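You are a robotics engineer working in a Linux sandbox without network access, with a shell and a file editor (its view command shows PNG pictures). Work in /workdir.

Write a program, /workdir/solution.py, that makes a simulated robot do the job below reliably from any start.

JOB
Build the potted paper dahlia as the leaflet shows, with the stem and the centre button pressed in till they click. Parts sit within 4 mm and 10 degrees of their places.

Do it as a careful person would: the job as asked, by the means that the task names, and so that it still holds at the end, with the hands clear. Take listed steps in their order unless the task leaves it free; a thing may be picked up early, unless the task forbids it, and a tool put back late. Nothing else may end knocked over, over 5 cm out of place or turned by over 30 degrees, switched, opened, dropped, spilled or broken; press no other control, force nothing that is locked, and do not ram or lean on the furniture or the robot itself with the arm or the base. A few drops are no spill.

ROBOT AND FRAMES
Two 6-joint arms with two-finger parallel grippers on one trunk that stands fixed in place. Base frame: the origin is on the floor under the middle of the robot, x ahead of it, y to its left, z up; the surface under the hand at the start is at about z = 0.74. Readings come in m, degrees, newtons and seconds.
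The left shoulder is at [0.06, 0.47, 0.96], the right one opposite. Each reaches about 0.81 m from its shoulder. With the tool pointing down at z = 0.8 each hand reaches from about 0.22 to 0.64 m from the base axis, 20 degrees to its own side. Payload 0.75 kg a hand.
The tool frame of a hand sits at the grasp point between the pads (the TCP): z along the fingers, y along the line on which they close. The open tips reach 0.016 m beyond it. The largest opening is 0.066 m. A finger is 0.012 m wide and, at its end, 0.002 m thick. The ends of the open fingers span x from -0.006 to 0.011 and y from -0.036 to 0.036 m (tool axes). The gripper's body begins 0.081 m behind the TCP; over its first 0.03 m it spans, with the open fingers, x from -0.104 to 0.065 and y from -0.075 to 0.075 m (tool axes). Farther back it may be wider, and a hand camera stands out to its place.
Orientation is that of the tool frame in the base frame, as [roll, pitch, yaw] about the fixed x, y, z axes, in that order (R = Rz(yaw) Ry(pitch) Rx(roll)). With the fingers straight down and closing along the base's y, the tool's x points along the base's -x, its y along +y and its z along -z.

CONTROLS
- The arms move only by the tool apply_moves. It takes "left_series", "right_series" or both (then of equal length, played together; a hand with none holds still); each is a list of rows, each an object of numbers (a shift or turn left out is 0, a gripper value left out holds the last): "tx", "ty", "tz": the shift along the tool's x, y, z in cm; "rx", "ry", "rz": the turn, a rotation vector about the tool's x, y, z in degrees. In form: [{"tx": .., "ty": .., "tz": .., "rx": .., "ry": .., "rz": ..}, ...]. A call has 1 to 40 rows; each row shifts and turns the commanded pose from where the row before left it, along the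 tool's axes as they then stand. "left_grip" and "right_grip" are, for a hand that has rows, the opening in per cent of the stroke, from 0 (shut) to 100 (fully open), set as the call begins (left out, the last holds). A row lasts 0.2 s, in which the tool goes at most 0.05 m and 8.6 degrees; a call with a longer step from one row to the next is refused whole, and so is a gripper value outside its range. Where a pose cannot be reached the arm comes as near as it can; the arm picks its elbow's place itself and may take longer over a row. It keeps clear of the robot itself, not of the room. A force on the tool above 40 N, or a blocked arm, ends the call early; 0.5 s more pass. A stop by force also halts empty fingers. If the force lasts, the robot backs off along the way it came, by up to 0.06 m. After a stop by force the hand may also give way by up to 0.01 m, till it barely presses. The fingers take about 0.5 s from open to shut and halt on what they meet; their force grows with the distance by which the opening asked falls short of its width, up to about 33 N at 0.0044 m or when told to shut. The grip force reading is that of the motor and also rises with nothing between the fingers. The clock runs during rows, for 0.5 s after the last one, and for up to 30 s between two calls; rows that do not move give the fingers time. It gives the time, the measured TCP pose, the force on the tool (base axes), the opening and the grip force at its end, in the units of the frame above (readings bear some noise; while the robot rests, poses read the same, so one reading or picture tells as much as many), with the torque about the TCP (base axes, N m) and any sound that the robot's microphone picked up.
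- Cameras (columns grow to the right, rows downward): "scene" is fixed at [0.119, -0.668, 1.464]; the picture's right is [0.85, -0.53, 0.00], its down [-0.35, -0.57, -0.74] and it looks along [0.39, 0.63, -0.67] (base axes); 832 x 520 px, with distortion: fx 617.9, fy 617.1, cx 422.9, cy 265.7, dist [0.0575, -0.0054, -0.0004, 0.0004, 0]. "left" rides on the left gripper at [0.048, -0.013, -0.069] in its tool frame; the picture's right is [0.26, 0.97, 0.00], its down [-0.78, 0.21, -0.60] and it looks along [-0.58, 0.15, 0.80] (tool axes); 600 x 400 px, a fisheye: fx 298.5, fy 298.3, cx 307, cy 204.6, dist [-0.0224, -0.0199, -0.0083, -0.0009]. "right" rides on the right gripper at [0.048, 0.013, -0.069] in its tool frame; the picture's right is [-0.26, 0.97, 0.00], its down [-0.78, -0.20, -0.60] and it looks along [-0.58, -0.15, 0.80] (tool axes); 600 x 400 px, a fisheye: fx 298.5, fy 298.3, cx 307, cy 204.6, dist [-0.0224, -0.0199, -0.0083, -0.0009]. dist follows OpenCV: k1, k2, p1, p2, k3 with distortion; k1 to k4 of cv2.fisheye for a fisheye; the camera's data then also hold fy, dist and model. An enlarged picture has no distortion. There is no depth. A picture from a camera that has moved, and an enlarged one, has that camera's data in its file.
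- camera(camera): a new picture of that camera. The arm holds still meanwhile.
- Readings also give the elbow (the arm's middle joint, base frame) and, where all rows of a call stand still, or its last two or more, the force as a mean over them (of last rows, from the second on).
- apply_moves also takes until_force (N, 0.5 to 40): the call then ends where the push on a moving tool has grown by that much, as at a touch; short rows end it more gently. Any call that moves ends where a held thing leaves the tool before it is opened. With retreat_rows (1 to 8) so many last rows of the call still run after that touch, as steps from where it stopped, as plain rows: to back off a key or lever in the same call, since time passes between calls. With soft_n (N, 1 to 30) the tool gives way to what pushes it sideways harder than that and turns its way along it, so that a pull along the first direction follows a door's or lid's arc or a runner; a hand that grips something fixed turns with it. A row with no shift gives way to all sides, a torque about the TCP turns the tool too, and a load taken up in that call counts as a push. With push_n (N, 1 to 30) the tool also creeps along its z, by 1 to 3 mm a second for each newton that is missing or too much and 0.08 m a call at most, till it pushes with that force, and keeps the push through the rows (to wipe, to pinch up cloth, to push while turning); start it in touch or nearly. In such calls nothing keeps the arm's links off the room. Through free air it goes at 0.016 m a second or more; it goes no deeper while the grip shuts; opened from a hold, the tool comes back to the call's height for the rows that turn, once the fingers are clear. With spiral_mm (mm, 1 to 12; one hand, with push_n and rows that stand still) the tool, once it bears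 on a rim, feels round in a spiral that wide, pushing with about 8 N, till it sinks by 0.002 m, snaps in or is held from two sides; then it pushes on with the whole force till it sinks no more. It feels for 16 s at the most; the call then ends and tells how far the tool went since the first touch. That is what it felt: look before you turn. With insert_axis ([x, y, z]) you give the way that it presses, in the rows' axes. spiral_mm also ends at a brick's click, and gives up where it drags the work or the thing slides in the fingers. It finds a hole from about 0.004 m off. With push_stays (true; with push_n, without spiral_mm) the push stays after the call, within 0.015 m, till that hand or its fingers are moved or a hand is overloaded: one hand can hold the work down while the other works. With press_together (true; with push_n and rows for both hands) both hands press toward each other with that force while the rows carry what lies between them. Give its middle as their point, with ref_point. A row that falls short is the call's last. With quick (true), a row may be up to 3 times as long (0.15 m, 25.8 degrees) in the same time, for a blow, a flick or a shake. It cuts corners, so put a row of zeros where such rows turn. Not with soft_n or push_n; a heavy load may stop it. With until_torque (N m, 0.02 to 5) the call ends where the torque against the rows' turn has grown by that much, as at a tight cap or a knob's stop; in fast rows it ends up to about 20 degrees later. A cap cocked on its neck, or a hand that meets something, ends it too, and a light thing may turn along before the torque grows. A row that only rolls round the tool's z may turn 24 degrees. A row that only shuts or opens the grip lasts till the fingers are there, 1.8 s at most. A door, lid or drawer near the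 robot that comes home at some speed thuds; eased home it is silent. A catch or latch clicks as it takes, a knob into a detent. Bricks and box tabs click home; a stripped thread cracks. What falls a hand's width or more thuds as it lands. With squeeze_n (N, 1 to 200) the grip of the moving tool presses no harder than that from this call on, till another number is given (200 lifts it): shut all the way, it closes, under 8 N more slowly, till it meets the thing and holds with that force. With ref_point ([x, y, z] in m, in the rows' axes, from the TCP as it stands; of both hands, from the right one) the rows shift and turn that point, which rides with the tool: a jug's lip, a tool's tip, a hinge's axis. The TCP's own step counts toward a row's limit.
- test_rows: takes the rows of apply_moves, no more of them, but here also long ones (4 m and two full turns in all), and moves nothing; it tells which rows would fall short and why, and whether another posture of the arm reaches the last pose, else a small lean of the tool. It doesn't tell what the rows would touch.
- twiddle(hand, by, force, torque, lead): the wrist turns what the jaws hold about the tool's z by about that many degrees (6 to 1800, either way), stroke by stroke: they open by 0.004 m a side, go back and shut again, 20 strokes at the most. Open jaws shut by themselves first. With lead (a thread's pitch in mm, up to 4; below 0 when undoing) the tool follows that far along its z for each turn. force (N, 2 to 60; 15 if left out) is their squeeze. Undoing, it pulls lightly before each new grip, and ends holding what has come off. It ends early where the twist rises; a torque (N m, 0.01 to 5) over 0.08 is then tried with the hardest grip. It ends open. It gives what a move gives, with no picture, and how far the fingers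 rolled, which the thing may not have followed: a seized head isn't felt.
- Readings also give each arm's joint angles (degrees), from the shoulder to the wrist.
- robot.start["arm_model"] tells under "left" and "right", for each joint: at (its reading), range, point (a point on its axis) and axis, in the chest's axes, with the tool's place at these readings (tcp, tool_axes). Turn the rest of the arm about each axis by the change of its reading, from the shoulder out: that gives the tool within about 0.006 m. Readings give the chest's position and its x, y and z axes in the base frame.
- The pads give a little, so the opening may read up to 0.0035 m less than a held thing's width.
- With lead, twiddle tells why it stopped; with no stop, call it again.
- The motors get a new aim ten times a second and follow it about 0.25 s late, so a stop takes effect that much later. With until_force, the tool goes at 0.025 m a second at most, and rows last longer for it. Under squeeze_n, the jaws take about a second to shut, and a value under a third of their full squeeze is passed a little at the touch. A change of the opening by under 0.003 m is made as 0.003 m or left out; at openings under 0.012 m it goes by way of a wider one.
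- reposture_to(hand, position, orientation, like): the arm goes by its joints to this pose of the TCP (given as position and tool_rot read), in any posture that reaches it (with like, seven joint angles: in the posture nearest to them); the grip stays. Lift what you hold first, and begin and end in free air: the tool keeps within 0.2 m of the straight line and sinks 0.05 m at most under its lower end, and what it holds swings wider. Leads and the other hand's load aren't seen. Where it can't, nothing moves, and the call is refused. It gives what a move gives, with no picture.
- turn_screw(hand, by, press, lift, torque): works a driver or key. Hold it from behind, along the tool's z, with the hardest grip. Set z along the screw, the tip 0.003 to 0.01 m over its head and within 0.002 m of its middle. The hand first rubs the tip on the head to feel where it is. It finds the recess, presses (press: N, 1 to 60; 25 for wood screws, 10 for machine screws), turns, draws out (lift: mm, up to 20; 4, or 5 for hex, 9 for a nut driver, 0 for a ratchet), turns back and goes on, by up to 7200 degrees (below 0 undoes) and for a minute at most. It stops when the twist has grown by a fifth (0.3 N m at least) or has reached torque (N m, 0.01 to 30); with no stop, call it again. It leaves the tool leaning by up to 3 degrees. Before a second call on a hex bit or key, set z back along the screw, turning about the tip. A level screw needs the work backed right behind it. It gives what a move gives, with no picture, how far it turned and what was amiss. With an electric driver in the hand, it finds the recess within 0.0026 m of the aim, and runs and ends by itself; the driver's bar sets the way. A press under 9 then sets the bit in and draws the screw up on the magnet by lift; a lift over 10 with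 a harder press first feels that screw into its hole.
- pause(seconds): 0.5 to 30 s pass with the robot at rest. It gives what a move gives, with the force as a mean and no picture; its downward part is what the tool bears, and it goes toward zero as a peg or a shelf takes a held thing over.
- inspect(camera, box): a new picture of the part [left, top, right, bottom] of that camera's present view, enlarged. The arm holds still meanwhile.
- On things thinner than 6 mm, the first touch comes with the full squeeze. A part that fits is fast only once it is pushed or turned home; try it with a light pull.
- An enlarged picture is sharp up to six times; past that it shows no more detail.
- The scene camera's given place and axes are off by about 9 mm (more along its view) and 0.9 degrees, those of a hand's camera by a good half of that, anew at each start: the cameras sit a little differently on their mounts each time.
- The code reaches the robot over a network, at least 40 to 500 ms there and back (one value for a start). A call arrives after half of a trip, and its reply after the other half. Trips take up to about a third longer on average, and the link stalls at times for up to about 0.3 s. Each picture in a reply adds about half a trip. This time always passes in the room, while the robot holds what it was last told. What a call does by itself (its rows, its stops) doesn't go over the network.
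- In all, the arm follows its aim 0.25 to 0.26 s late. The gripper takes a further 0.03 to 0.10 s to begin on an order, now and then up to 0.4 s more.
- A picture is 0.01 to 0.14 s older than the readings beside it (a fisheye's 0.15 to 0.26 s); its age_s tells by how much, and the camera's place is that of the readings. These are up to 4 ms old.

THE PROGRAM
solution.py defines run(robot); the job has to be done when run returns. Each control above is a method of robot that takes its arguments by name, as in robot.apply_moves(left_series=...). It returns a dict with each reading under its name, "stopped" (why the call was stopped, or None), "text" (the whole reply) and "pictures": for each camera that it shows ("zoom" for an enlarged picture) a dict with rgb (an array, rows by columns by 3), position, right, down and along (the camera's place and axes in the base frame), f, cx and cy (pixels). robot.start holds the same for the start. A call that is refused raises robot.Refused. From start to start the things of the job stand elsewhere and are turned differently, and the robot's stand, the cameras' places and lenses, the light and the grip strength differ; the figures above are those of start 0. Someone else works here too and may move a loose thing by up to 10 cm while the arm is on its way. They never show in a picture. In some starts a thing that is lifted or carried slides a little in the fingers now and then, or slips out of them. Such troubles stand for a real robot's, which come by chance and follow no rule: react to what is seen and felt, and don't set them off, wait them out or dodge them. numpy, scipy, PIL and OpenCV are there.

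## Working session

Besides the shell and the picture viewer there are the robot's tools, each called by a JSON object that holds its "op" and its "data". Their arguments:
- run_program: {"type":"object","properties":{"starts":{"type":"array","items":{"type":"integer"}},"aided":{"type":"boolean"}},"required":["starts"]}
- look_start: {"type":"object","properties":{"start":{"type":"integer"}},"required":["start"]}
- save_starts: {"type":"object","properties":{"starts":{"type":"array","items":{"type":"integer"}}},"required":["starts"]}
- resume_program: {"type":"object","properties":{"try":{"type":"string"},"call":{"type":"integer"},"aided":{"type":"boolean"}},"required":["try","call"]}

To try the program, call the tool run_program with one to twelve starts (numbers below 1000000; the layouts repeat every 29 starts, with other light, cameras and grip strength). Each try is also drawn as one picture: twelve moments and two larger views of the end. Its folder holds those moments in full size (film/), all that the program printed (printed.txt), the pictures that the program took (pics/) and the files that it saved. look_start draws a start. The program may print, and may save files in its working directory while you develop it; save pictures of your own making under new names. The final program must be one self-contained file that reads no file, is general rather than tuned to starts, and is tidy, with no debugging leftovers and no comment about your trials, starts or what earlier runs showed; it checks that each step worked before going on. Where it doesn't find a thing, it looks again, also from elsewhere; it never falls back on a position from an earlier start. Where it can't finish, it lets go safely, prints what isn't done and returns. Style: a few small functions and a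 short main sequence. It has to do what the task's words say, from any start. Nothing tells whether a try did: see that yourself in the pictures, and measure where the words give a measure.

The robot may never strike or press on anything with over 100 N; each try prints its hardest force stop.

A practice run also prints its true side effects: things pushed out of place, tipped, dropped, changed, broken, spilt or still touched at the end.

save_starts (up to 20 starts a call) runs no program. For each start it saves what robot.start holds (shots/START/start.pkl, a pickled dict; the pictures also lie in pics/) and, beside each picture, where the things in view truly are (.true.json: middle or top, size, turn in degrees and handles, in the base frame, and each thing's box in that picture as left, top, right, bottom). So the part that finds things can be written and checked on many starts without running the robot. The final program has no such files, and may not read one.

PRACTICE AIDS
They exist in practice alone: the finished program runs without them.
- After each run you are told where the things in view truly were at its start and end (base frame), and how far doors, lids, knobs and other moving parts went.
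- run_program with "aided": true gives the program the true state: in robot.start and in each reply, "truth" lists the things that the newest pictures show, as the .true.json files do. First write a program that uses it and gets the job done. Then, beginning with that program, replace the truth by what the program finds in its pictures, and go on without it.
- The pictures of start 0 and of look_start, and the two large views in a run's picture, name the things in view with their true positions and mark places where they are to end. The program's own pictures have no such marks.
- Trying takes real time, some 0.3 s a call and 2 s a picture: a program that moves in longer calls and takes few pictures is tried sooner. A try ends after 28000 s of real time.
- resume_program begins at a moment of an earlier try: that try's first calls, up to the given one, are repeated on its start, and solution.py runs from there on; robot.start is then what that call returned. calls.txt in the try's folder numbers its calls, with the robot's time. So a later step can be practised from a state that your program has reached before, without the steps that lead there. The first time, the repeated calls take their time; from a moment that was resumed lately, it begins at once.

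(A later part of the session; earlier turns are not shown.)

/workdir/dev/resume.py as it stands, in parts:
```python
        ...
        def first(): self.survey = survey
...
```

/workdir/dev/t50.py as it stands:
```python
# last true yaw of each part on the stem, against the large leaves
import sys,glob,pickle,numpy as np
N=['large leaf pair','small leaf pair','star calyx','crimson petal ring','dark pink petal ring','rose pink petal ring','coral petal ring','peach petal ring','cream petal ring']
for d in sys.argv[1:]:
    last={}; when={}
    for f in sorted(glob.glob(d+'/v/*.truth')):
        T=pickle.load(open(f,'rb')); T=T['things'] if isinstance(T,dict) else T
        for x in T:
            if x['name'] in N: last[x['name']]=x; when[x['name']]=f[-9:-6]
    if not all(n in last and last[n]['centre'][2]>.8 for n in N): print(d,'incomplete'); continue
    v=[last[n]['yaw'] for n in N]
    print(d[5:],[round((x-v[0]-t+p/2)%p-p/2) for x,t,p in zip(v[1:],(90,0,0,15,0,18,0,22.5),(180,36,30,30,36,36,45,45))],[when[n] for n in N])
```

{"op": "run_program", "data": {"starts": [146,147,148,149,150,151,152,153,154,156,157,158], "aided": true}}

```text
start 146: the program ran to its end; ended at 3253 s after 2304 calls; force stops 0; side effects: none; picture: runs/051_start146/film.png
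truly, at the start (base frame, m): weighted clay pot middle [0.457, 0.021, 0.765], turned -91.0 degrees; felt soil disc middle [0.342, 0.018, 0.745], turned 107.0 degrees; stem sleeve middle [0.339, -0.105, 0.75], turned -48.0 degrees; large leaf pair middle [0.582, 0.194, 0.746], turned 86.0 degrees; stem sleeve middle [0.497, 0.161, 0.75], turned -167.0 degrees; small leaf pair middle [0.466, -0.249, 0.746], turned -102.0 degrees; stem sleeve middle [0.267, -0.013, 0.75], turned -40.0 degrees; star calyx middle [0.258, 0.078, 0.746], turned 108.0 degrees; crimson petal ring middle [0.353, 0.26, 0.745], turned -83.0 degrees; dark pink petal ring middle [0.621, -0.246, 0.746], turned 10.0 degrees; rose pink petal ring middle [0.294, -0.222, 0.748], turned -95.0 degrees; coral petal ring middle [0.486, 0.266, 0.749], turned -2.0 degrees; peach petal ring middle [0.494, -0.127, 0.749], turned -163.0 degrees; cream petal ring middle [0.443, 0.144, 0.749], turned 81.0 degrees; stamen ring middle [0.269, -0.058, 0.745], turned -131.0 degrees; flower stem middle [0.567, 0.004, 0.858], turned -11.0 degrees
truly, at the end (base frame, m): weighted clay pot middle [0.458, 0.018, 0.765], turned -99.0 degrees; felt soil disc middle [0.458, 0.019, 0.795], turned 59.0 degrees; stem sleeve middle [0.458, 0.019, 0.811], turned -38.0 degrees; large leaf pair middle [0.458, 0.019, 0.827], turned 52.0 degrees; stem sleeve middle [0.458, 0.018, 0.874], turned 143.0 degrees; small leaf pair middle [0.458, 0.018, 0.858], turned -37.0 degrees; stem sleeve middle [0.459, 0.018, 0.843], turned -18.0 degrees; crimson petal ring middle [0.458, 0.018, 0.901], turned -70.0 degrees; dark pink petal ring middle [0.458, 0.018, 0.912], turned 36.0 degrees; rose pink petal ring middle [0.458, 0.018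, 0.924], turned -126.0 degrees; coral petal ring middle [0.458, 0.018, 0.935], turned 3.0 degrees; peach petal ring middle [0.458, 0.018, 0.945], turned -153.0 degrees; cream petal ring middle [0.458, 0.018, 0.955], turned 126.0 degrees; stamen ring middle [0.458, 0.018, 0.961], turned -98.0 degrees; flower stem middle [0.458, 0.018, 0.866], turned -25.0 degrees; centre button middle [0.458, 0.018, 0.978], turned -94.0 degrees
Starting over, because the sleeve is not in its place.
The dahlia is built.

start 147: the program ran to its end; ended at 3667 s after 2657 calls; force stops 0; side effects: none; picture: runs/051_start147/film.png
truly, at the start (base frame, m): weighted clay pot middle [0.509, 0.08, 0.765], turned 152.0 degrees; felt soil disc middle [0.324, -0.068, 0.745], turned -105.0 degrees; stem sleeve middle [0.318, 0.073, 0.75], turned -15.0 degrees; large leaf pair middle [0.475, 0.186, 0.746], turned 5.0 degrees; stem sleeve middle [0.299, 0.162, 0.75], turned 168.0 degrees; small leaf pair middle [0.469, -0.155, 0.746], turned -122.0 degrees; stem sleeve middle [0.354, 0.026, 0.75], turned -41.0 degrees; star calyx middle [0.607, 0.278, 0.746], turned -97.0 degrees; crimson petal ring middle [0.344, 0.32, 0.745], turned -101.0 degrees; dark pink petal ring middle [0.61, -0.178, 0.746], turned 134.0 degrees; rose pink petal ring middle [0.341, -0.178, 0.748], turned -28.0 degrees; coral petal ring middle [0.498, 0.292, 0.749], turned 83.0 degrees; peach petal ring middle [0.581, -0.048, 0.749], turned 8.0 degrees; cream petal ring middle [0.617, 0.052, 0.749], turned -164.0 degrees; stamen ring middle [0.48, -0.058, 0.745], turned 177.0 degrees; flower stem middle [0.633, 0.142, 0.858], turned -22.0 degrees
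truly, at the end (base frame, m): weighted clay pot middle [0.509, 0.079, 0.765], turned 152.0 degrees; felt soil disc middle [0.509, 0.08, 0.795], turned -70.0 degrees; stem sleeve middle [0.51, 0.08, 0.811], turned 35.0 degrees; large leaf pair middle [0.51, 0.079, 0.827], turned 30.0 degrees; stem sleeve middle [0.509, 0.08, 0.843], turned -141.0 degrees; small leaf pair middle [0.509, 0.079, 0.858], turned 121.0 degrees; stem sleeve middle [0.51, 0.08, 0.874], turned -80.0 degrees; crimson petal ring middle [0.509, 0.079, 0.901], turned -60.0 degrees; dark pink petal ring middle [0.51, 0.079, 0.912], turned -134.0 degrees; rose pink petal ring middle [0.51, 0.079, 0.924], turned -10.0 degrees; coral petal ring middle [0.51, 0.079, 0.935], turned 87.0 degrees; peach petal ring middle [0.51, 0.079, 0.945], turned 124.0 degrees; cream petal ring middle [0.51, 0.079, 0.955], turned -38.0 degrees; stamen ring middle [0.51, 0.079, 0.961], turned 173.0 degrees; flower stem middle [0.509, 0.079, 0.866], turned -31.0 degrees; centre button middle [0.509, 0.079, 0.978], turned -40.0 degrees
Starting over, because the small leaves is not in its place.
Starting over, because the left arm was stopped.
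Starting over, because the stem's top is not in its place.
Starting over, because the cream ring is not on the stem.
The dahlia is built.

start 148: the program ran to its end; ended at 2937 s after 2310 calls; force stops 0; side effects: none; picture: runs/051_start148/film.png
truly, at the start (base frame, m): weighted clay pot middle [0.434, 0.071, 0.765], turned 98.0 degrees; felt soil disc middle [0.223, 0.124, 0.745], turned 165.0 degrees; stem sleeve middle [0.297, -0.006, 0.75], turned -53.0 degrees; large leaf pair middle [0.538, 0.319, 0.746], turned -99.0 degrees; stem sleeve middle [0.339, 0.169, 0.75], turned -58.0 degrees; small leaf pair middle [0.371, -0.138, 0.746], turned -109.0 degrees; stem sleeve middle [0.427, 0.297, 0.75], turned -26.0 degrees; star calyx middle [0.236, 0.228, 0.746], turned 165.0 degrees; crimson petal ring middle [0.262, 0.389, 0.745], turned -90.0 degrees; dark pink petal ring middle [0.495, -0.117, 0.746], turned -71.0 degrees; rose pink petal ring middle [0.239, -0.088, 0.748], turned -75.0 degrees; coral petal ring middle [0.421, 0.391, 0.749], turned 41.0 degrees; peach petal ring middle [0.422, 0.175, 0.749], turned -93.0 degrees; cream petal ring middle [0.307, 0.1, 0.749], turned -174.0 degrees; stamen ring middle [0.532, 0.048, 0.745], turned 73.0 degrees; flower stem middle [0.54, 0.15, 0.858], turned -15.0 degrees
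truly, at the end (base frame, m): weighted clay pot middle [0.434, 0.071, 0.765], turned 98.0 degrees; felt soil disc middle [0.434, 0.072, 0.795], turned -130.0 degrees; stem sleeve middle [0.434, 0.072, 0.811], turned -6.0 degrees; large leaf pair middle [0.434, 0.071, 0.827], turned -149.0 degrees; stem sleeve middle [0.434, 0.071, 0.874], turned -34.0 degrees; small leaf pair middle [0.434, 0.071, 0.858], turned -59.0 degrees; stem sleeve middle [0.434, 0.071, 0.843], turned -3.0 degrees; crimson petal ring middle [0.434, 0.072, 0.901], turned -57.0 degrees; dark pink petal ring middle [0.434, 0.072, 0.912], turned -17.0 degrees; rose pink petal ring middle [0.435, 0.072, 0.924], turned -41.0 degrees; coral petal ring middle [0.435, 0.072, 0.935], turned -22.0 degrees; peach petal ring middle [0.435, 0.072, 0.945], turned -67.0 degrees; cream petal ring middle [0.434, 0.072, 0.955], turned -175.0 degrees; stamen ring middle [0.434, 0.072, 0.961], turned -175.0 degrees; flower stem middle [0.434, 0.071, 0.866], turned -28.0 degrees; centre button middle [0.434, 0.071, 0.978], turned -60.0 degrees
The dahlia is built.

start 149: the program ran to its end; ended at 2856 s after 2236 calls; force stops 0; side effects: none; picture: runs/051_start149/film.png
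truly, at the start (base frame, m): weighted clay pot middle [0.446, -0.053, 0.765], turned 145.0 degrees; felt soil disc middle [0.271, -0.159, 0.745], turned -90.0 degrees; stem sleeve middle [0.328, -0.109, 0.75], turned -50.0 degrees; large leaf pair middle [0.572, 0.188, 0.746], turned -88.0 degrees; stem sleeve middle [0.415, 0.121, 0.75], turned 163.0 degrees; small leaf pair middle [0.394, -0.231, 0.746], turned -88.0 degrees; stem sleeve middle [0.292, 0.011, 0.75], turned 58.0 degrees; star calyx middle [0.292, 0.081, 0.746], turned -65.0 degrees; crimson petal ring middle [0.289, 0.195, 0.745], turned -89.0 degrees; dark pink petal ring middle [0.523, -0.282, 0.746], turned -160.0 degrees; rose pink petal ring middle [0.303, -0.315, 0.748], turned -9.0 degrees; coral petal ring middle [0.472, 0.239, 0.749], turned 24.0 degrees; peach petal ring middle [0.565, -0.124, 0.749], turned -96.0 degrees; cream petal ring middle [0.474, 0.11, 0.749], turned -89.0 degrees; stamen ring middle [0.598, -0.026, 0.745], turned 154.0 degrees; flower stem middle [0.581, 0.05, 0.858], turned 3.0 degrees
truly, at the end (base frame, m): weighted clay pot middle [0.446, -0.053, 0.765], turned 144.0 degrees; felt soil disc middle [0.447, -0.052, 0.795], turned -126.0 degrees; stem sleeve middle [0.447, -0.053, 0.811], turned -106.0 degrees; large leaf pair middle [0.447, -0.053, 0.827], turned -136.0 degrees; stem sleeve middle [0.447, -0.053, 0.874], turned 141.0 degrees; small leaf pair middle [0.447, -0.053, 0.858], turned -46.0 degrees; stem sleeve middle [0.447, -0.053, 0.843], turned 44.0 degrees; crimson petal ring middle [0.447, -0.053, 0.901], turned -47.0 degrees; dark pink petal ring middle [0.447, -0.052, 0.912], turned -155.0 degrees; rose pink petal ring middle [0.447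, -0.052, 0.924], turned -35.0 degrees; coral petal ring middle [0.447, -0.052, 0.935], turned -116.0 degrees; peach petal ring middle [0.446, -0.052, 0.945], turned -96.0 degrees; cream petal ring middle [0.446, -0.052, 0.955], turned 23.0 degrees; stamen ring middle [0.446, -0.053, 0.961], turned -165.0 degrees; flower stem middle [0.446, -0.053, 0.866], turned -9.0 degrees; centre button middle [0.446, -0.053, 0.978], turned -12.0 degrees
The dahlia is built.

start 150: the program ran to its end; ended at 2774 s after 2253 calls; force stops 0; side effects: none; picture: runs/051_start150/film.png
truly, at the start (base frame, m): weighted clay pot middle [0.341, 0.105, 0.765], turned -173.0 degrees; felt soil disc middle [0.323, -0.006, 0.745], turned -92.0 degrees; stem sleeve middle [0.469, -0.093, 0.75], turned 84.0 degrees; large leaf pair middle [0.584, 0.219, 0.746], turned -101.0 degrees; stem sleeve middle [0.437, 0.134, 0.75], turned 104.0 degrees; small leaf pair middle [0.419, -0.222, 0.746], turned -91.0 degrees; stem sleeve middle [0.456, -0.056, 0.75], turned -106.0 degrees; star calyx middle [0.251, 0.149, 0.746], turned -178.0 degrees; crimson petal ring middle [0.319, 0.284, 0.745], turned -8.0 degrees; dark pink petal ring middle [0.551, -0.22, 0.746], turned -44.0 degrees; rose pink petal ring middle [0.29, -0.117, 0.748], turned -59.0 degrees; coral petal ring middle [0.488, 0.288, 0.749], turned -179.0 degrees; peach petal ring middle [0.585, -0.055, 0.749], turned 100.0 degrees; cream petal ring middle [0.485, 0.003, 0.749], turned -1.0 degrees; stamen ring middle [0.426, 0.09, 0.745], turned -169.0 degrees; flower stem middle [0.569, 0.046, 0.858], turned 9.0 degrees
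truly, at the end (base frame, m): weighted clay pot middle [0.341, 0.105, 0.765], turned -173.0 degrees; felt soil disc middle [0.341, 0.105, 0.795], turned -131.0 degrees; stem sleeve middle [0.341, 0.105, 0.874], turned 62.0 degrees; large leaf pair middle [0.341, 0.105, 0.827], turned -120.0 degrees; stem sleeve middle [0.341, 0.105, 0.811], turned 111.0 degrees; small leaf pair middle [0.342, 0.105, 0.858], turned -30.0 degrees; stem sleeve middle [0.342, 0.105, 0.843], turned -67.0 degrees; star calyx middle [0.339, 0.105, 0.89], turned -160.0 degrees; crimson petal ring middle [0.341, 0.105, 0.901], turned -2.0 degrees; dark pink petal ring middle [0.341, 0.105, 0.912], turned -47.0 degrees; rose pink petal ring middle [0.341, 0.105, 0.924], turned -87.0 degrees; coral petal ring middle [0.341, 0.105, 0.935], turned -176.0 degrees; peach petal ring middle [0.341, 0.105, 0.945], turned 103.0 degrees; cream petal ring middle [0.341, 0.105, 0.955], turned -7.0 degrees; stamen ring middle [0.341, 0.105, 0.961], turned -111.0 degrees; flower stem middle [0.341, 0.105, 0.866], turned -5.0 degrees
Starting over, because the sleeve is not in its place.
The dahlia is built.

start 151: the program ran to its end; ended at 2835 s after 2249 calls; force stops 0; side effects: none; picture: runs/051_start151/film.png
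truly, at the start (base frame, m): weighted clay pot middle [0.445, -0.025, 0.765], turned -90.0 degrees; felt soil disc middle [0.271, 0.013, 0.745], turned -118.0 degrees; stem sleeve middle [0.363, -0.083, 0.75], turned 3.0 degrees; large leaf pair middle [0.595, 0.241, 0.746], turned 82.0 degrees; stem sleeve middle [0.481, 0.064, 0.75], turned 131.0 degrees; small leaf pair middle [0.416, -0.275, 0.746], turned -90.0 degrees; stem sleeve middle [0.55, -0.091, 0.75], turned 114.0 degrees; star calyx middle [0.327, 0.1, 0.746], turned -94.0 degrees; crimson petal ring middle [0.322, 0.208, 0.745], turned -86.0 degrees; dark pink petal ring middle [0.531, -0.266, 0.746], turned 17.0 degrees; rose pink petal ring middle [0.3, -0.26, 0.748], turned -158.0 degrees; coral petal ring middle [0.465, 0.134, 0.749], turned 1.0 degrees; peach petal ring middle [0.454, -0.135, 0.749], turned -123.0 degrees; cream petal ring middle [0.289, -0.098, 0.749], turned 142.0 degrees; stamen ring middle [0.354, 0.026, 0.745], turned -39.0 degrees; flower stem middle [0.556, 0.0, 0.858], turned -31.0 degrees
truly, at the end (base frame, m): weighted clay pot middle [0.445, -0.027, 0.765], turned -91.0 degrees; felt soil disc middle [0.445, -0.027, 0.795], turned -151.0 degrees; stem sleeve middle [0.445, -0.027, 0.874], turned -12.0 degrees; large leaf pair middle [0.445, -0.027, 0.827], turned 42.0 degrees; stem sleeve middle [0.445, -0.027, 0.843], turned 126.0 degrees; small leaf pair middle [0.445, -0.027, 0.858], turned -49.0 degrees; stem sleeve middle [0.445, -0.027, 0.811], turned 124.0 degrees; star calyx middle [0.443, -0.028, 0.89], turned -139.0 degrees; crimson petal ring middle [0.445, -0.027, 0.901], turned -49.0 degrees; dark pink petal ring middle [0.445, -0.027, 0.912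], turned 54.0 degrees; rose pink petal ring middle [0.445, -0.027, 0.924], turned -179.0 degrees; coral petal ring middle [0.445, -0.027, 0.935], turned 19.0 degrees; peach petal ring middle [0.445, -0.027, 0.945], turned -102.0 degrees; cream petal ring middle [0.445, -0.027, 0.955], turned 116.0 degrees; stamen ring middle [0.445, -0.027, 0.961], turned -48.0 degrees; flower stem middle [0.445, -0.027, 0.866], turned -37.0 degrees
Starting over, because the small leaves is not in its place.
The dahlia is built.

start 152: the program ran to its end; ended at 3457 s after 2513 calls; force stops 0; side effects: none; picture: runs/051_start152/film.png
truly, at the start (base frame, m): weighted clay pot middle [0.393, 0.154, 0.765], turned 0.0 degrees; felt soil disc middle [0.372, 0.054, 0.745], turned 22.0 degrees; stem sleeve middle [0.322, 0.123, 0.75], turned -172.0 degrees; large leaf pair middle [0.627, 0.358, 0.746], turned 97.0 degrees; stem sleeve middle [0.506, 0.246, 0.75], turned 100.0 degrees; small leaf pair middle [0.463, -0.04, 0.746], turned -89.0 degrees; stem sleeve middle [0.287, -0.146, 0.75], turned 12.0 degrees; star calyx middle [0.321, 0.31, 0.746], turned -112.0 degrees; crimson petal ring middle [0.344, 0.443, 0.745], turned -88.0 degrees; dark pink petal ring middle [0.578, -0.101, 0.746], turned 36.0 degrees; rose pink petal ring middle [0.366, -0.049, 0.748], turned -95.0 degrees; coral petal ring middle [0.476, 0.41, 0.749], turned -21.0 degrees; peach petal ring middle [0.63, 0.119, 0.749], turned 175.0 degrees; cream petal ring middle [0.409, 0.267, 0.749], turned -162.0 degrees; stamen ring middle [0.473, 0.191, 0.745], turned 135.0 degrees; flower stem middle [0.63, 0.22, 0.858], turned -12.0 degrees
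truly, at the end (base frame, m): weighted clay pot middle [0.393, 0.154, 0.765], turned 0.0 degrees; felt soil disc middle [0.393, 0.154, 0.795], turned 40.0 degrees; stem sleeve middle [0.393, 0.154, 0.874], turned -39.0 degrees; large leaf pair middle [0.393, 0.154, 0.827], turned 56.0 degrees; stem sleeve middle [0.393, 0.154, 0.843], turned 103.0 degrees; small leaf pair middle [0.393, 0.154, 0.858], turned -32.0 degrees; stem sleeve middle [0.393, 0.154, 0.811], turned 35.0 degrees; star calyx middle [0.393, 0.152, 0.89], turned -88.0 degrees; crimson petal ring middle [0.392, 0.154, 0.901], turned -88.0 degrees; dark pink petal ring middle [0.393, 0.154, 0.912], turned 77.0 degrees; rose pink petal ring middle [0.393, 0.154, 0.924], turned -80.0 degrees; coral petal ring middle [0.393, 0.154, 0.935], turned -24.0 degrees; peach petal ring middle [0.393, 0.154, 0.945], turned 167.0 degrees; cream petal ring middle [0.393, 0.154, 0.955], turned -102.0 degrees; stamen ring middle [0.393, 0.154, 0.961], turned -172.0 degrees; flower stem middle [0.393, 0.154, 0.866], turned -29.0 degrees
Starting over, because the felt disc is not in its place.
The dahlia is built.

start 153: the program ran to its end; ended at 2810 s after 2380 calls; force stops 0; side effects: none; picture: runs/051_start153/film.png
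truly, at the start (base frame, m): weighted clay pot middle [0.38, 0.092, 0.765], turned 6.0 degrees; felt soil disc middle [0.371, -0.028, 0.745], turned -114.0 degrees; stem sleeve middle [0.473, 0.078, 0.75], turned -79.0 degrees; large leaf pair middle [0.622, 0.278, 0.746], turned -102.0 degrees; stem sleeve middle [0.302, 0.038, 0.75], turned 82.0 degrees; small leaf pair middle [0.5, -0.161, 0.746], turned -97.0 degrees; stem sleeve middle [0.298, -0.027, 0.75], turned -159.0 degrees; star calyx middle [0.523, 0.272, 0.746], turned 102.0 degrees; crimson petal ring middle [0.362, 0.319, 0.745], turned -103.0 degrees; dark pink petal ring middle [0.61, -0.141, 0.746], turned 10.0 degrees; rose pink petal ring middle [0.346, -0.16, 0.748], turned -47.0 degrees; coral petal ring middle [0.502, 0.379, 0.749], turned -177.0 degrees; peach petal ring middle [0.487, -0.006, 0.749], turned -87.0 degrees; cream petal ring middle [0.501, 0.139, 0.749], turned -156.0 degrees; stamen ring middle [0.568, 0.039, 0.745], turned 165.0 degrees; flower stem middle [0.673, 0.145, 0.858], turned -12.0 degrees
truly, at the end (base frame, m): weighted clay pot middle [0.38, 0.092, 0.765], turned 6.0 degrees; felt soil disc middle [0.381, 0.091, 0.795], turned -140.0 degrees; stem sleeve middle [0.381, 0.092, 0.811], turned -58.0 degrees; large leaf pair middle [0.381, 0.092, 0.827], turned -135.0 degrees; stem sleeve middle [0.381, 0.092, 0.874], turned 44.0 degrees; small leaf pair middle [0.38, 0.091, 0.858], turned -46.0 degrees; stem sleeve middle [0.381, 0.092, 0.843], turned 164.0 degrees; star calyx middle [0.38, 0.094, 0.89], turned 79.0 degrees; crimson petal ring middle [0.38, 0.092, 0.901], turned -166.0 degrees; dark pink petal ring middle [0.38, 0.092, 0.912], turned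 59.0 degrees; rose pink petal ring middle [0.381, 0.092, 0.924], turned -28.0 degrees; coral petal ring middle [0.38, 0.091, 0.935], turned 173.0 degrees; peach petal ring middle [0.381, 0.091, 0.945], turned -96.0 degrees; cream petal ring middle [0.38, 0.092, 0.955], turned -154.0 degrees; stamen ring middle [0.38, 0.091, 0.961], turned 162.0 degrees; flower stem middle [0.38, 0.092, 0.866], turned -28.0 degrees
The dahlia is built.

start 154: the program ran to its end; ended at 3344 s after 2283 calls; force stops 0; side effects: none; picture: runs/051_start154/film.png
truly, at the start (base frame, m): weighted clay pot middle [0.445, -0.025, 0.765], turned -90.0 degrees; felt soil disc middle [0.403, 0.094, 0.745], turned -108.0 degrees; stem sleeve middle [0.538, -0.048, 0.75], turned 10.0 degrees; large leaf pair middle [0.539, 0.172, 0.746], turned 0.0 degrees; stem sleeve middle [0.56, -0.013, 0.75], turned 124.0 degrees; small leaf pair middle [0.477, -0.346, 0.746], turned 71.0 degrees; stem sleeve middle [0.533, -0.09, 0.75], turned -81.0 degrees; star calyx middle [0.3, -0.014, 0.746], turned 104.0 degrees; crimson petal ring middle [0.352, 0.212, 0.745], turned -92.0 degrees; dark pink petal ring middle [0.631, -0.315, 0.746], turned -5.0 degrees; rose pink petal ring middle [0.284, -0.262, 0.748], turned 22.0 degrees; coral petal ring middle [0.5, 0.267, 0.749], turned -6.0 degrees; peach petal ring middle [0.507, -0.188, 0.749], turned -16.0 degrees; cream petal ring middle [0.492, 0.081, 0.749], turned -90.0 degrees; stamen ring middle [0.392, -0.264, 0.745], turned 164.0 degrees; flower stem middle [0.576, 0.065, 0.858], turned -1.0 degrees
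truly, at the end (base frame, m): weighted clay pot middle [0.446, -0.025, 0.765], turned -90.0 degrees; felt soil disc middle [0.445, -0.025, 0.795], turned -123.0 degrees; stem sleeve middle [0.445, -0.025, 0.874], turned 14.0 degrees; large leaf pair middle [0.446, -0.025, 0.827], turned -15.0 degrees; stem sleeve middle [0.446, -0.025, 0.843], turned 135.0 degrees; small leaf pair middle [0.445, -0.025, 0.858], turned 76.0 degrees; stem sleeve middle [0.446, -0.025, 0.811], turned -64.0 degrees; star calyx middle [0.445, -0.023, 0.89], turned 93.0 degrees; crimson petal ring middle [0.446, -0.025, 0.901], turned -44.0 degrees; dark pink petal ring middle [0.446, -0.025, 0.912], turned 31.0 degrees; rose pink petal ring middle [0.446, -0.025, 0.924], turned -14.0 degrees; coral petal ring middle [0.445, -0.025, 0.935], turned 3.0 degrees; peach petal ring middle [0.446, -0.025, 0.945], turned -14.0 degrees; cream petal ring middle [0.445, -0.025, 0.955], turned -35.0 degrees; stamen ring middle [0.446, -0.025, 0.961], turned -149.0 degrees; flower stem middle [0.446, -0.025, 0.866], turned -7.0 degrees
The dahlia is built.

start 156: the program ran to its end; ended at 3379 s after 2376 calls; force stops 0; side effects: none; picture: runs/051_start156/film.png
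truly, at the start (base frame, m): weighted clay pot middle [0.454, 0.099, 0.765], turned -14.0 degrees; felt soil disc middle [0.295, -0.104, 0.745], turned -1.0 degrees; stem sleeve middle [0.353, -0.034, 0.75], turned 21.0 degrees; large leaf pair middle [0.599, 0.289, 0.746], turned 1.0 degrees; stem sleeve middle [0.432, -0.009, 0.75], turned 162.0 degrees; small leaf pair middle [0.398, -0.157, 0.746], turned -92.0 degrees; stem sleeve middle [0.332, 0.051, 0.75], turned 152.0 degrees; star calyx middle [0.27, 0.11, 0.746], turned -165.0 degrees; crimson petal ring middle [0.307, 0.269, 0.745], turned -94.0 degrees; dark pink petal ring middle [0.526, -0.204, 0.746], turned 99.0 degrees; rose pink petal ring middle [0.277, -0.273, 0.748], turned 108.0 degrees; coral petal ring middle [0.455, 0.292, 0.749], turned 98.0 degrees; peach petal ring middle [0.543, -0.008, 0.749], turned 86.0 degrees; cream petal ring middle [0.599, 0.193, 0.749], turned 16.0 degrees; stamen ring middle [0.245, -0.005, 0.745], turned -36.0 degrees; flower stem middle [0.56, 0.11, 0.858], turned 17.0 degrees
truly, at the end (base frame, m): weighted clay pot middle [0.454, 0.099, 0.765], turned -14.0 degrees; felt soil disc middle [0.454, 0.099, 0.795], turned 35.0 degrees; stem sleeve middle [0.454, 0.099, 0.843], turned 35.0 degrees; large leaf pair middle [0.454, 0.099, 0.827], turned 28.0 degrees; stem sleeve middle [0.454, 0.099, 0.811], turned 149.0 degrees; small leaf pair middle [0.455, 0.099, 0.858], turned -60.0 degrees; stem sleeve middle [0.454, 0.099, 0.874], turned -178.0 degrees; star calyx middle [0.453, 0.097, 0.89], turned -121.0 degrees; crimson petal ring middle [0.454, 0.098, 0.901], turned -65.0 degrees; dark pink petal ring middle [0.454, 0.099, 0.912], turned 157.0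 degrees; rose pink petal ring middle [0.454, 0.098, 0.924], turned 59.0 degrees; coral petal ring middle [0.455, 0.099, 0.935], turned 40.0 degrees; peach petal ring middle [0.455, 0.099, 0.945], turned 53.0 degrees; cream petal ring middle [0.454, 0.099, 0.955], turned -37.0 degrees; stamen ring middle [0.455, 0.099, 0.961], turned 20.0 degrees; flower stem middle [0.454, 0.099, 0.866], turned 3.0 degrees
Starting over, because the left arm was stopped.
The dahlia is built.

start 157: the program ran to its end; ended at 2550 s after 2198 calls; force stops 0; side effects: none; picture: runs/051_start157/film.png
truly, at the start (base frame, m): weighted clay pot middle [0.422, -0.032, 0.765], turned 71.0 degrees; felt soil disc middle [0.299, -0.103, 0.745], turned 16.0 degrees; stem sleeve middle [0.296, 0.067, 0.75], turned -160.0 degrees; large leaf pair middle [0.534, 0.194, 0.746], turned -83.0 degrees; stem sleeve middle [0.529, -0.078, 0.75], turned 74.0 degrees; small leaf pair middle [0.389, -0.238, 0.746], turned -73.0 degrees; stem sleeve middle [0.474, 0.053, 0.75], turned 175.0 degrees; star calyx middle [0.217, -0.053, 0.746], turned -173.0 degrees; crimson petal ring middle [0.25, 0.197, 0.745], turned -110.0 degrees; dark pink petal ring middle [0.521, -0.325, 0.746], turned 158.0 degrees; rose pink petal ring middle [0.249, -0.23, 0.748], turned 160.0 degrees; coral petal ring middle [0.395, 0.244, 0.749], turned -170.0 degrees; peach petal ring middle [0.534, -0.152, 0.749], turned 168.0 degrees; cream petal ring middle [0.408, 0.147, 0.749], turned 16.0 degrees; stamen ring middle [0.364, -0.127, 0.745], turned 11.0 degrees; flower stem middle [0.557, 0.035, 0.858], turned 16.0 degrees
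truly, at the end (base frame, m): weighted clay pot middle [0.422, -0.032, 0.765], turned 71.0 degrees; felt soil disc middle [0.422, -0.032, 0.795], turned 32.0 degrees; stem sleeve middle [0.422, -0.032, 0.874], turned -89.0 degrees; large leaf pair middle [0.422, -0.032, 0.827], turned -120.0 degrees; stem sleeve middle [0.422, -0.032, 0.843], turned 60.0 degrees; small leaf pair middle [0.422, -0.032, 0.858], turned -30.0 degrees; stem sleeve middle [0.422, -0.033, 0.811], turned 133.0 degrees; crimson petal ring middle [0.422, -0.032, 0.901], turned -57.0 degrees; dark pink petal ring middle [0.422, -0.032, 0.912], turned 166.0 degrees; rose pink petal ring middle [0.422, -0.032, 0.924], turned 133.0 degrees; coral petal ring middle [0.422, -0.032, 0.935], turned -141.0 degrees; peach petal ring middle [0.422, -0.032, 0.945], turned 103.0 degrees; cream petal ring middle [0.422, -0.032, 0.955], turned -5.0 degrees; stamen ring middle [0.422, -0.032, 0.961], turned -15.0 degrees; flower stem middle [0.422, -0.032, 0.866], turned 4.0 degrees; centre button middle [0.422, -0.032, 0.978], turned -29.0 degrees
The dahlia is built.

start 158: the program ran to its end; ended at 3245 s after 2693 calls; force stops 1, the hardest at 40 N; side effects: none; picture: runs/051_start158/film.png
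truly, at the start (base frame, m): weighted clay pot middle [0.477, 0.074, 0.765], turned -104.0 degrees; felt soil disc middle [0.302, 0.202, 0.745], turned 168.0 degrees; stem sleeve middle [0.3, -0.111, 0.75], turned 167.0 degrees; large leaf pair middle [0.603, 0.363, 0.746], turned 37.0 degrees; stem sleeve middle [0.568, 0.038, 0.75], turned 39.0 degrees; small leaf pair middle [0.404, -0.202, 0.746], turned -89.0 degrees; stem sleeve middle [0.383, 0.02, 0.75], turned 83.0 degrees; star calyx middle [0.575, 0.234, 0.746], turned -119.0 degrees; crimson petal ring middle [0.287, 0.322, 0.745], turned -89.0 degrees; dark pink petal ring middle [0.575, -0.189, 0.746], turned -14.0 degrees; rose pink petal ring middle [0.311, -0.197, 0.748], turned 103.0 degrees; coral petal ring middle [0.442, 0.317, 0.749], turned -89.0 degrees; peach petal ring middle [0.515, -0.052, 0.749], turned -32.0 degrees; cream petal ring middle [0.452, 0.203, 0.749], turned -143.0 degrees; stamen ring middle [0.605, -0.004, 0.745], turned 126.0 degrees; flower stem middle [0.609, 0.127, 0.858], turned 3.0 degrees
truly, at the end (base frame, m): weighted clay pot middle [0.478, 0.073, 0.765], turned -104.0 degrees; felt soil disc middle [0.478, 0.073, 0.795], turned -105.0 degrees; stem sleeve middle [0.478, 0.073, 0.811], turned 165.0 degrees; large leaf pair middle [0.478, 0.073, 0.827], turned -32.0 degrees; stem sleeve middle [0.478, 0.073, 0.874], turned 168.0 degrees; small leaf pair middle [0.478, 0.073, 0.858], turned -122.0 degrees; stem sleeve middle [0.478, 0.074, 0.843], turned 87.0 degrees; star calyx middle [0.476, 0.072, 0.89], turned -140.0 degrees; crimson petal ring middle [0.478, 0.074, 0.901], turned -61.0 degrees; dark pink petal ring middle [0.478, 0.074, 0.912],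 turned 45.0 degrees; rose pink petal ring middle [0.478, 0.073, 0.924], turned 115.0 degrees; coral petal ring middle [0.478, 0.073, 0.935], turned -79.0 degrees; peach petal ring middle [0.478, 0.073, 0.945], turned -124.0 degrees; cream petal ring middle [0.478, 0.073, 0.955], turned -97.0 degrees; stamen ring middle [0.478, 0.073, 0.961], turned 132.0 degrees; flower stem middle [0.478, 0.073, 0.866], turned 1.0 degrees
Starting over, because the felt disc is not in its place.
Starting over, because the left arm was stopped.
Starting over, because the left arm was stopped.
The dahlia is built.
```

```bash
cd /workdir; python dev/t50.py runs/051_* 2>&1 | cut -c1-170; python - <<'E'
import re,glob,numpy as np
np.set_printoptions(precision=1,suppress=True,linewidth=200)
rows={}
for d in sorted(glob.glob('runs/051_*')):
    L=open(d+'/out.txt').read().split('\n'); cur=None; first=[]
    for l in L:
        if ' FIRST ' in l: first.append(l.split()[2][:2]+' '+l.split()[-1])
        if ' CYCLE ' in l: cur=dict(name=l.split()[2],extra=l.split()[4],g=[],t=l.split()[0],d=d[-3:])
        elif cur is not None:
            if ' regrip ' in l: cur['g'].append(float(l.split(')')[-1].split()[0]))
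            if ' REPLY' in l: cur['stop']=1
            m=re.search(r'LG (\w+) \w+ z (\S+) gap (\S+) \[\((\d+), (\S+), (\d+)',l)
            if m: cur[m.group(1)]=[float(x) for x in m.groups()[1:]]
            if ' RESULT ' in l:
                cur['on']=l.split()[-2]; cur['off']=float(l.split()[-1]); rows.setdefault((cur['name'],cur['extra']),[]).append(cur); cur=None
    print(d[-3:],first)
for k,r in rows.items():
    off=np.array([abs(c['off']) for c in r]); seat=955 if k[0]=='cream' else 945
    print(k,len(r),'off pct',np.percentile(off,[50,75,90,100]),'>5:',(off>5).sum(),'2nd try',sum(len(c['g'])>1 for c in r),'stops',sum('stop' in c for c in r),'not on',sum(c['on']!='True' for c in r),
      'held rise',np.percentile([c['held'][2]-seat for c in r if 'held' in c],[0,10,50,90]),'wedged',sum(c['risen'][2]>seat+1.5 for c in r if 'risen' in c))
    for c in r:
        if abs(c['off'])>5 or c['on']!='True' or ('risen' in c and c['risen'][2]>seat+1.5): print('    ',c)
E
```

```text
051_start146 [1, 1, -2, -1, 2, 5, 20, 6] ['231', '231', '231', '231', '231', '231', '231', '231', '231']
051_start147 [1, -1, 0, 1, -4, 3, 4, 0] ['284', '284', '284', '284', '284', '284', '284', '284', '284']
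051_start148 [0, 2, 2, -3, 0, 1, -8, -4] ['216', '216', '216', '216', '216', '216', '216', '216', '216']
051_start149 [0, 2, -1, -4, -7, 1, -5, 0] ['212', '212', '212', '212', '212', '212', '212', '212', '212']
051_start150 [0, -4, -2, -2, -3, -2, -2, 0] ['224', '224', '224', '224', '224', '224', '224', '224', '224']
051_start151 [-1, -2, -2, -4, -6, -5, -9, 6] ['226', '226', '226', '226', '226', '226', '226', '226', '226']
051_start152 [2, 0, 6, 6, 8, 10, 21, 0] ['242', '242', '242', '242', '242', '242', '242', '242', '242']
051_start153 [-1, -2, -1, -1, -1, 2, -6, 4] ['218', '218', '218', '218', '218', '218', '218', '218', '218']
051_start154 [0, 0, 1, 1, 1, 0, 1, 2] ['209', '209', '209', '209', '209', '209', '209', '209', '209']
051_start156 [2, -5, -3, -6, -5, -6, -20, 2] ['235', '235', '235', '235', '235', '235', '235', '235', '235']
051_start157 [0, 3, 3, 1, 1, -3, -2, 2] ['207', '207', '207', '207', '207', '207', '207', '207', '207']
051_start158 [0, 0, 1, 2, 3, 7, -2, 2] ['275', '275', '275', '275', '275', '275', '275', '275', '275']
146 ['pe 2.333', 'cr 1.024']
147 ['pe -3.266', 'cr -2.308']
148 ['pe -3.335', 'cr 3.748']
149 ['pe 3.441', 'cr 5.358']
150 ['pe 0.8612', 'cr 0.9534']
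151 ['pe -1.53', 'cr -4.114']
152 ['pe 0.7811', 'cr 1.431']
153 ['pe -1.317', 'cr -0.7099']
154 ['pe -2.045', 'cr 0.004294']
156 ['pe -3.327', 'cr 3.589']
157 ['pe -0.8277', 'cr 2.62']
158 ['pe 0.7494', 'cr 1.192']
('peach', '0') 24 off pct [0.7 1.9 4.1 9.4] >5: 2 2nd try 0 stops 0 not on 0 held rise [0. 1. 4. 6.] wedged 0
     {'name': 'peach', 'extra': '0', 'g': [0.0159], 't': '1852', 'd': '146', 'held': [941.9, 0.0159, 946.0, -162.0, 1.0], 'risen': [950.7, 0.0229, 946.0, -169.0, 0.0], 'on': 'True', 'off': -6.623}
     {'name': 'peach', 'extra': '0', 'g': [0.0168], 't': '2073', 'd': '152', 'held': [943.4, 0.0162, 948.0, 137.0, 2.0], 'risen': [954.2, 0.0223, 945.0, 138.0, 0.0], 'on': 'True', 'off': -9.444}
('peach', '0.0015') 24 off pct [ 0.7  1.3  5.  16.8] >5: 3 2nd try 3 stops 0 not on 0 held rise [0. 0. 3. 5.] wedged 0
     {'name': 'peach', 'extra': '0.0015', 'g': [0.0161], 't': '1718', 'd': '148', 'held': [947.4, 0.0161, 950.0, -48.0, 0.0], 'risen': [954.6, 0.0221, 945.0, -63.0, 0.0], 'on': 'True', 'off': -14.41}
     {'name': 'peach', 'extra': '0.0015', 'g': [0.0163], 't': '1843', 'd': '158', 'held': [942.9, 0.0163, 947.0, -136.0, 0.0], 'risen': [951.0, 0.0222, 945.0, -130.0, 0.0], 'on': 'True', 'off': 6.157}
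     {'name': 'peach', 'extra': '0.0015', 'g': [0.0173], 't': '1957', 'd': '158', 'held': [942.5, 0.0163, 946.0, -114.0, 1.0], 'risen': [951.5, 0.0222, 945.0, -109.0, 0.0], 'on': 'True', 'off': -16.81}
('cream', '0') 68 off pct [ 1.2  3.6  5.1 21. ] >5: 9 2nd try 0 stops 0 not on 0 held rise [0. 0. 3. 6.] wedged 0
     {'name': 'cream', 'extra': '0', 'g': [0.0163], 't': '2875', 'd': '146', 'held': [951.8, 0.0163, 956.0, 111.0, 0.0], 'risen': [964.3, 0.0222, 955.0, 120.0, 0.0], 'on': 'True', 'off': 9.874}
     {'name': 'cream', 'extra': '0', 'g': [0.0162], 't': '2790', 'd': '147', 'held': [951.0, 0.0162, 956.0, -154.0, 0.0], 'risen': [960.2, 0.0222, 955.0, -148.0, 0.0], 'on': 'True', 'off': 6.637}
     {'name': 'cream', 'extra': '0', 'g': [0.0162], 't': '2126', 'd': '150', 'held': [953.5, 0.0162, 956.0, -20.0, 1.0], 'risen': [965.5, 0.0222, 955.0, -14.0, 0.0], 'on': 'True', 'off': 5.355}
     {'name': 'cream', 'extra': '0', 'g': [0.017], 't': '2362', 'd': '150', 'held': [956.8, 0.017, 959.0, 2.0, 1.0], 'risen': [968.3, 0.023, 955.0, -3.0, 0.0], 'on': 'True', 'off': -5.037}
     {'name': 'cream', 'extra': '0', 'g': [0.0172], 't': '2285', 'd': '151', 'held': [952.6, 0.0162, 956.0, 93.0, 2.0], 'risen': [961.4, 0.0222, 955.0, 89.0, 0.0], 'on': 'True', 'off': 20.63}
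     {'name': 'cream', 'extra': '0', 'g': [0.0161], 't': '2482', 'd': '153', 'held': [951.5, 0.0161, 956.0, -158.0, 0.0], 'risen': [961.1, 0.022, 956.0, -166.0, 0.0], 'on': 'True', 'off': -8.561}
     {'name': 'cream', 'extra': '0', 'g': [0.0161], 't': '1788', 'd': '157', 'held': [951.5, 0.0161, 956.0, 35.0, 1.0], 'risen': [960.9, 0.0213, 955.0, 57.0, 0.0], 'on': 'True', 'off': 21.03}
     {'name': 'cream', 'extra': '0', 'g': [0.0173], 't': '2422', 'd': '158', 'held': [955.4, 0.017, 960.0, -101.0, 1.0], 'risen': [961.3, 0.022, 955.0, -98.0, 0.0], 'on': 'True', 'off': 5.057}
     {'name': 'cream', 'extra': '0', 'g': [0.0163], 't': '2902', 'd': '158', 'held': [957.1, 0.0163, 961.0, -88.0, 0.0], 'risen': [963.4, 0.0222, 955.0, -80.0, 0.0], 'on': 'True', 'off': 9.637}
('cream', '0.0015') 68 off pct [1.1 2.2 4.9 9.9] >5: 7 2nd try 2 stops 0 not on 0 held rise [0. 0. 3. 5.] wedged 0
     {'name': 'cream', 'extra': '0.0015', 'g': [0.0161], 't': '2230', 'd': '148', 'held': [955.4, 0.0161, 958.0, -161.0, 0.0], 'risen': [962.4, 0.0221, 955.0, -169.0, 0.0], 'on': 'True', 'off': -7.264}
     {'name': 'cream', 'extra': '0.0015', 'g': [0.016], 't': '2466', 'd': '151', 'held': [956.8, 0.016, 960.0, 92.0, 0.0], 'risen': [963.2, 0.022, 955.0, 99.0, 0.0], 'on': 'True', 'off': 6.61}
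     {'name': 'cream', 'extra': '0.0015', 'g': [0.0161], 't': '2310', 'd': '153', 'held': [955.6, 0.0161, 958.0, -156.0, 0.0], 'risen': [966.8, 0.022, 955.0, -160.0, 0.0], 'on': 'True', 'off': -6.535}
     {'name': 'cream', 'extra': '0.0015', 'g': [0.0171], 't': '2476', 'd': '156', 'held': [955.9, 0.0171, 959.0, -18.0, 0.0], 'risen': [965.1, 0.0222, 955.0, -26.0, 0.0], 'on': 'True', 'off': -6.336}
     {'name': 'cream', 'extra': '0.0015', 'g': [0.0159], 't': '2608', 'd': '156', 'held': [953.4, 0.0159, 955.0, -18.0, 0.0], 'risen': [961.8, 0.0219, 955.0, -24.0, 0.0], 'on': 'True', 'off': -5.028}
     {'name': 'cream', 'extra': '0.0015', 'g': [0.007, 0.0161], 't': '2185', 'd': '157', 'held': [952.1, 0.0161, 956.0, 22.0, 1.0], 'risen': [961.0, 0.0221, 955.0, 17.0, 0.0], 'on': 'True', 'off': -6.255}
     {'name': 'cream', 'extra': '0.0015', 'g': [0.016], 't': '2475', 'd': '158', 'held': [952.2, 0.0163, 955.0, -64.0, 0.0], 'risen': [960.6, 0.0222, 955.0, -73.0, 0.0], 'on': 'True', 'off': -9.95}
```

```bash
cd /workdir; grep -B14 -A6 "MISHAP" runs/051_start147/out.txt | tail -70 | cut -c1-190; echo ======; grep -B6 -A2 "REPLY stop" runs/051_start158/out.txt | cut -c1-250; echo =====; grep -B3 -A1 "REPLY stop" runs/051_start156/out.txt | cut -c1-250
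```

```text
769 049_hold shows 2.248 through 1.639 moved [ 0.11 -0.6  -0.1 ] at [ 8.9   0.1  -8.96] T TRUE sleeve [297 164 789] yaw 171.0 tilt 1
777 turn 48 48 0
789 050_hold shows 1.979 through 1.431 moved [-0.05  0.1  -1.28] at [ 8.16  0.15 -7.91] T TRUE sleeve [509  80 997] yaw -140.0 tilt 1
801 entry [ 0.32 -0.11 -2.38]
806 051_in shows 1.491 T TRUE sleeve [509  80 967] yaw -139.0 tilt 1
816 release True 0 [-0.3  -0.13  0.18]
825 === relocate small leaves right 85.67 30 0.2375 [ 0.31 -0.02  0.75] 107.7 30
860 052_hover name small leaves shows 0.2539 off [ 3.85 -8.14  3.86] T TRUE small [ 447 -217  746] yaw -124.0 tilt 0
860 MISHAP the small leaves is not in its place
962 survey [0.5  0.09 0.79] [0.62 0.15 0.74] 
   sleeve [346.99  32.61 760.  ] 0 32 
   stamen ring [474.64 -49.44 749.  ] 0 26 
   button [382.87 132.72 758.  ] 0 20 
   small leaves [ 443.59 -208.89  752.  ] 57 18 
   dark pink ring [ 605.28 -167.62  750.  ] 14 18 
--
1723 118_top shows 1.312 off [-0.2  0.2  0. ]
1725 119_ontop name dark pink ring own 1.929 beneath 1.442
1725 120_seated name dark pink ring turn 45 off 0.3622 T TRUE dark [510  80 912] yaw -135.0 tilt 0
1752 121_hover name rose pink ring shows 2.311 off [-1.66  0.87 -1.62] T TRUE rose [ 341 -178  748] yaw -28.0 tilt 0
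1764 gripped 0.017 [ 0.49 -0.22  1.37]
1768 122_hold shows 1.923 through 1.261 moved [ 0.53 -2.06 -0.54] at [ 6.55  0.15 -1.69] T TRUE rose [ 341 -175  777] yaw -15.0 tilt 1
1768 123_petals turn 9.674 off 11.12 T TRUE rose [ 341 -176  777] yaw -15.0 tilt 1
1777 turn 40.02 30 0.167
1789 124_hold shows 2.023 through 1.222 moved [-0.01 -0.03 -0.13] at [ 6.5   0.16 -1.57] T TRUE rose [508  80 995] yaw -7.0 tilt 2
1789 125_petals turn 29.79 off -0.1965 T TRUE rose [508  80 995] yaw -7.0 tilt 2
1801 entry [0.97 0.13 3.76]
1811 126_hold shows 2.033 through 1.229 moved [-0.02 -0.08 -0.35] at [ 6.37  0.21 -1.23] T TRUE rose [509  79 996] yaw -6.0 tilt 1
1811 127_petals turn 29.75 off 0.01506 T TRUE rose [509  79 996] yaw -6.0 tilt 1
1825 REPLY stopped in row 3 (left hand): the held thing left the tool; the commanded pose is now the measured one None
1826 MISHAP the left arm was stopped
1922 survey [0.5  0.09 0.79] [0.62 0.15 0.74] 
   stamen ring [474.39 -49.17 749.  ] 0 22 
   button [383.14 132.61 758.  ] 0 18 
   coral ring [487.05 301.36 750.  ] 12 10 
   cream ring [409.22 248.37 750.  ] 19 9 
   peach ring [575.12 -38.19 750.  ] 9 9
--
2981 turned 0.016 [ 2.04 -1.5  -0.35]
2981 LG held cream z 952.1 gap 0.016 [(956, -103.0, 0)]
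2986 LG risen cream z 956.8 gap 0.0234 [(955, -102.0, 0)]
2997 216_top shows 1.331 off [-0.1 -0.3  0. ]
2998 217_ontop name cream ring own 2.525 beneath 1.699
2998 218_seated name cream ring turn 32.03 off 1.086 T TRUE cream [509  79 955] yaw -102.0 tilt 0
2998 RESULT cream ring 0.0015 True 1.086
2998 CYCLE cream ring 0 46.71
3020 regrip left (np.float64(-11.96618367532799), 30) 0.017 [ 0.   -0.07  0.11]
3022 219_seated name cream ring turn 46.71 off -9.711 T TRUE cream [508  79 960] yaw -97.0 tilt 0
3032 turned 0.017 [ 0.52 -0.33  1.47]
3032 LG held cream z 952.6 gap 0.017 [(957, -86.0, 0)]
3036 LG risen cream z 958.4 gap 0.021 [(965, -82.0, 7)]
3050 220_top shows 0.6004 off [-14.5   6.8   0. ]
3050 MISHAP the stem's top is not in its place
3100 REPLY None thud
3146 survey [0.5  0.09 0.79] [0.62 0.15 0.74] 
   stamen ring [474.4  -49.38 749.  ] 0 22 
   button [383.05 132.59 758.  ] 0 18 
   cream ring [403.13 215.38 750.  ] -21 4
3146 leaning cream ring [403.84 215.72 749.34] [ 1.97 -2.52  0.  ] 0.4916 0.6024 0.405 13
3146 parts lost [] built 13 []
3146 === thread stamen ring left -7.415 35 -11.97 35 1.547 0.3458
3169 239_top shows 1.331 off [0.1 0.2 0. ]
3171 240_ontop name cream ring own 1.691 beneath 2.479
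3171 MISHAP the cream ring is not on the stem
3272 survey [0.5  0.09 0.79] [0.62 0.15 0.74] 
   stamen ring [474.16 -49.44 749.  ] 0 22 
   button [382.75 132.53 758.  ] 0 19 
   cream ring [402.91 215.87 750.  ] -22 9
3272 leaning cream ring [403.31 215.96 749.01] [1.66 0.9  0.  ] 1.295 1.569 1.032 13
3272 parts lost [] built 12 []
======
395 parts lost [] built 0 []
395 === thread felt disc left -110.7 30 -72.54 30 0.3125 0.0125
436 045_top shows 1.345 off [-0.4  0.2  0. ]
455 046_hover name felt disc shows 1.765 off [-1.28  0.76  1.32] T TRUE felt [288 107 745] yaw 168.0 tilt 0
466 gripped 0.053 [ 1.27 -0.72  0.75]
469 047_hold shows 1.88 through 1.333 moved [ 0.82 -0.6   0.1 ] at [ 6.41  0.3  -5.96] T TRUE felt [287 108 785] yaw 169.0 tilt 1
476 REPLY stopped in row 5 (left hand): the held thing left the tool; the commanded pose is now the measured one thud
477 MISHAP the left arm was stopped
494 REPLY stopped in row 1 (left hand): the force on the tool passed its limit at 40 N (the readings are from after the stop); the commanded pose is now the measured one None
495 MISHAP the left arm was stopped
585 survey [0.48 0.07 0.79] [0.61 0.13 0.74] 
=====
330 025_hover name felt disc shows 1.733 off [ 0.18  0.41 -0.35] T TRUE felt [ 295 -104  745] yaw -1.0 tilt 0
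343 gripped 0.0531 [ 1.12 -0.11  0.67]
347 026_hold shows 1.929 through 1.179 moved [ 0.6   0.81 -0.15] at [ 5.62  0.51 -6.16] T TRUE felt [ 294 -100  779] yaw 0.0 tilt 2
356 REPLY stopped in row 5 (left hand): the held thing left the tool; the commanded pose is now the measured one thud
357 MISHAP the left arm was stopped
```

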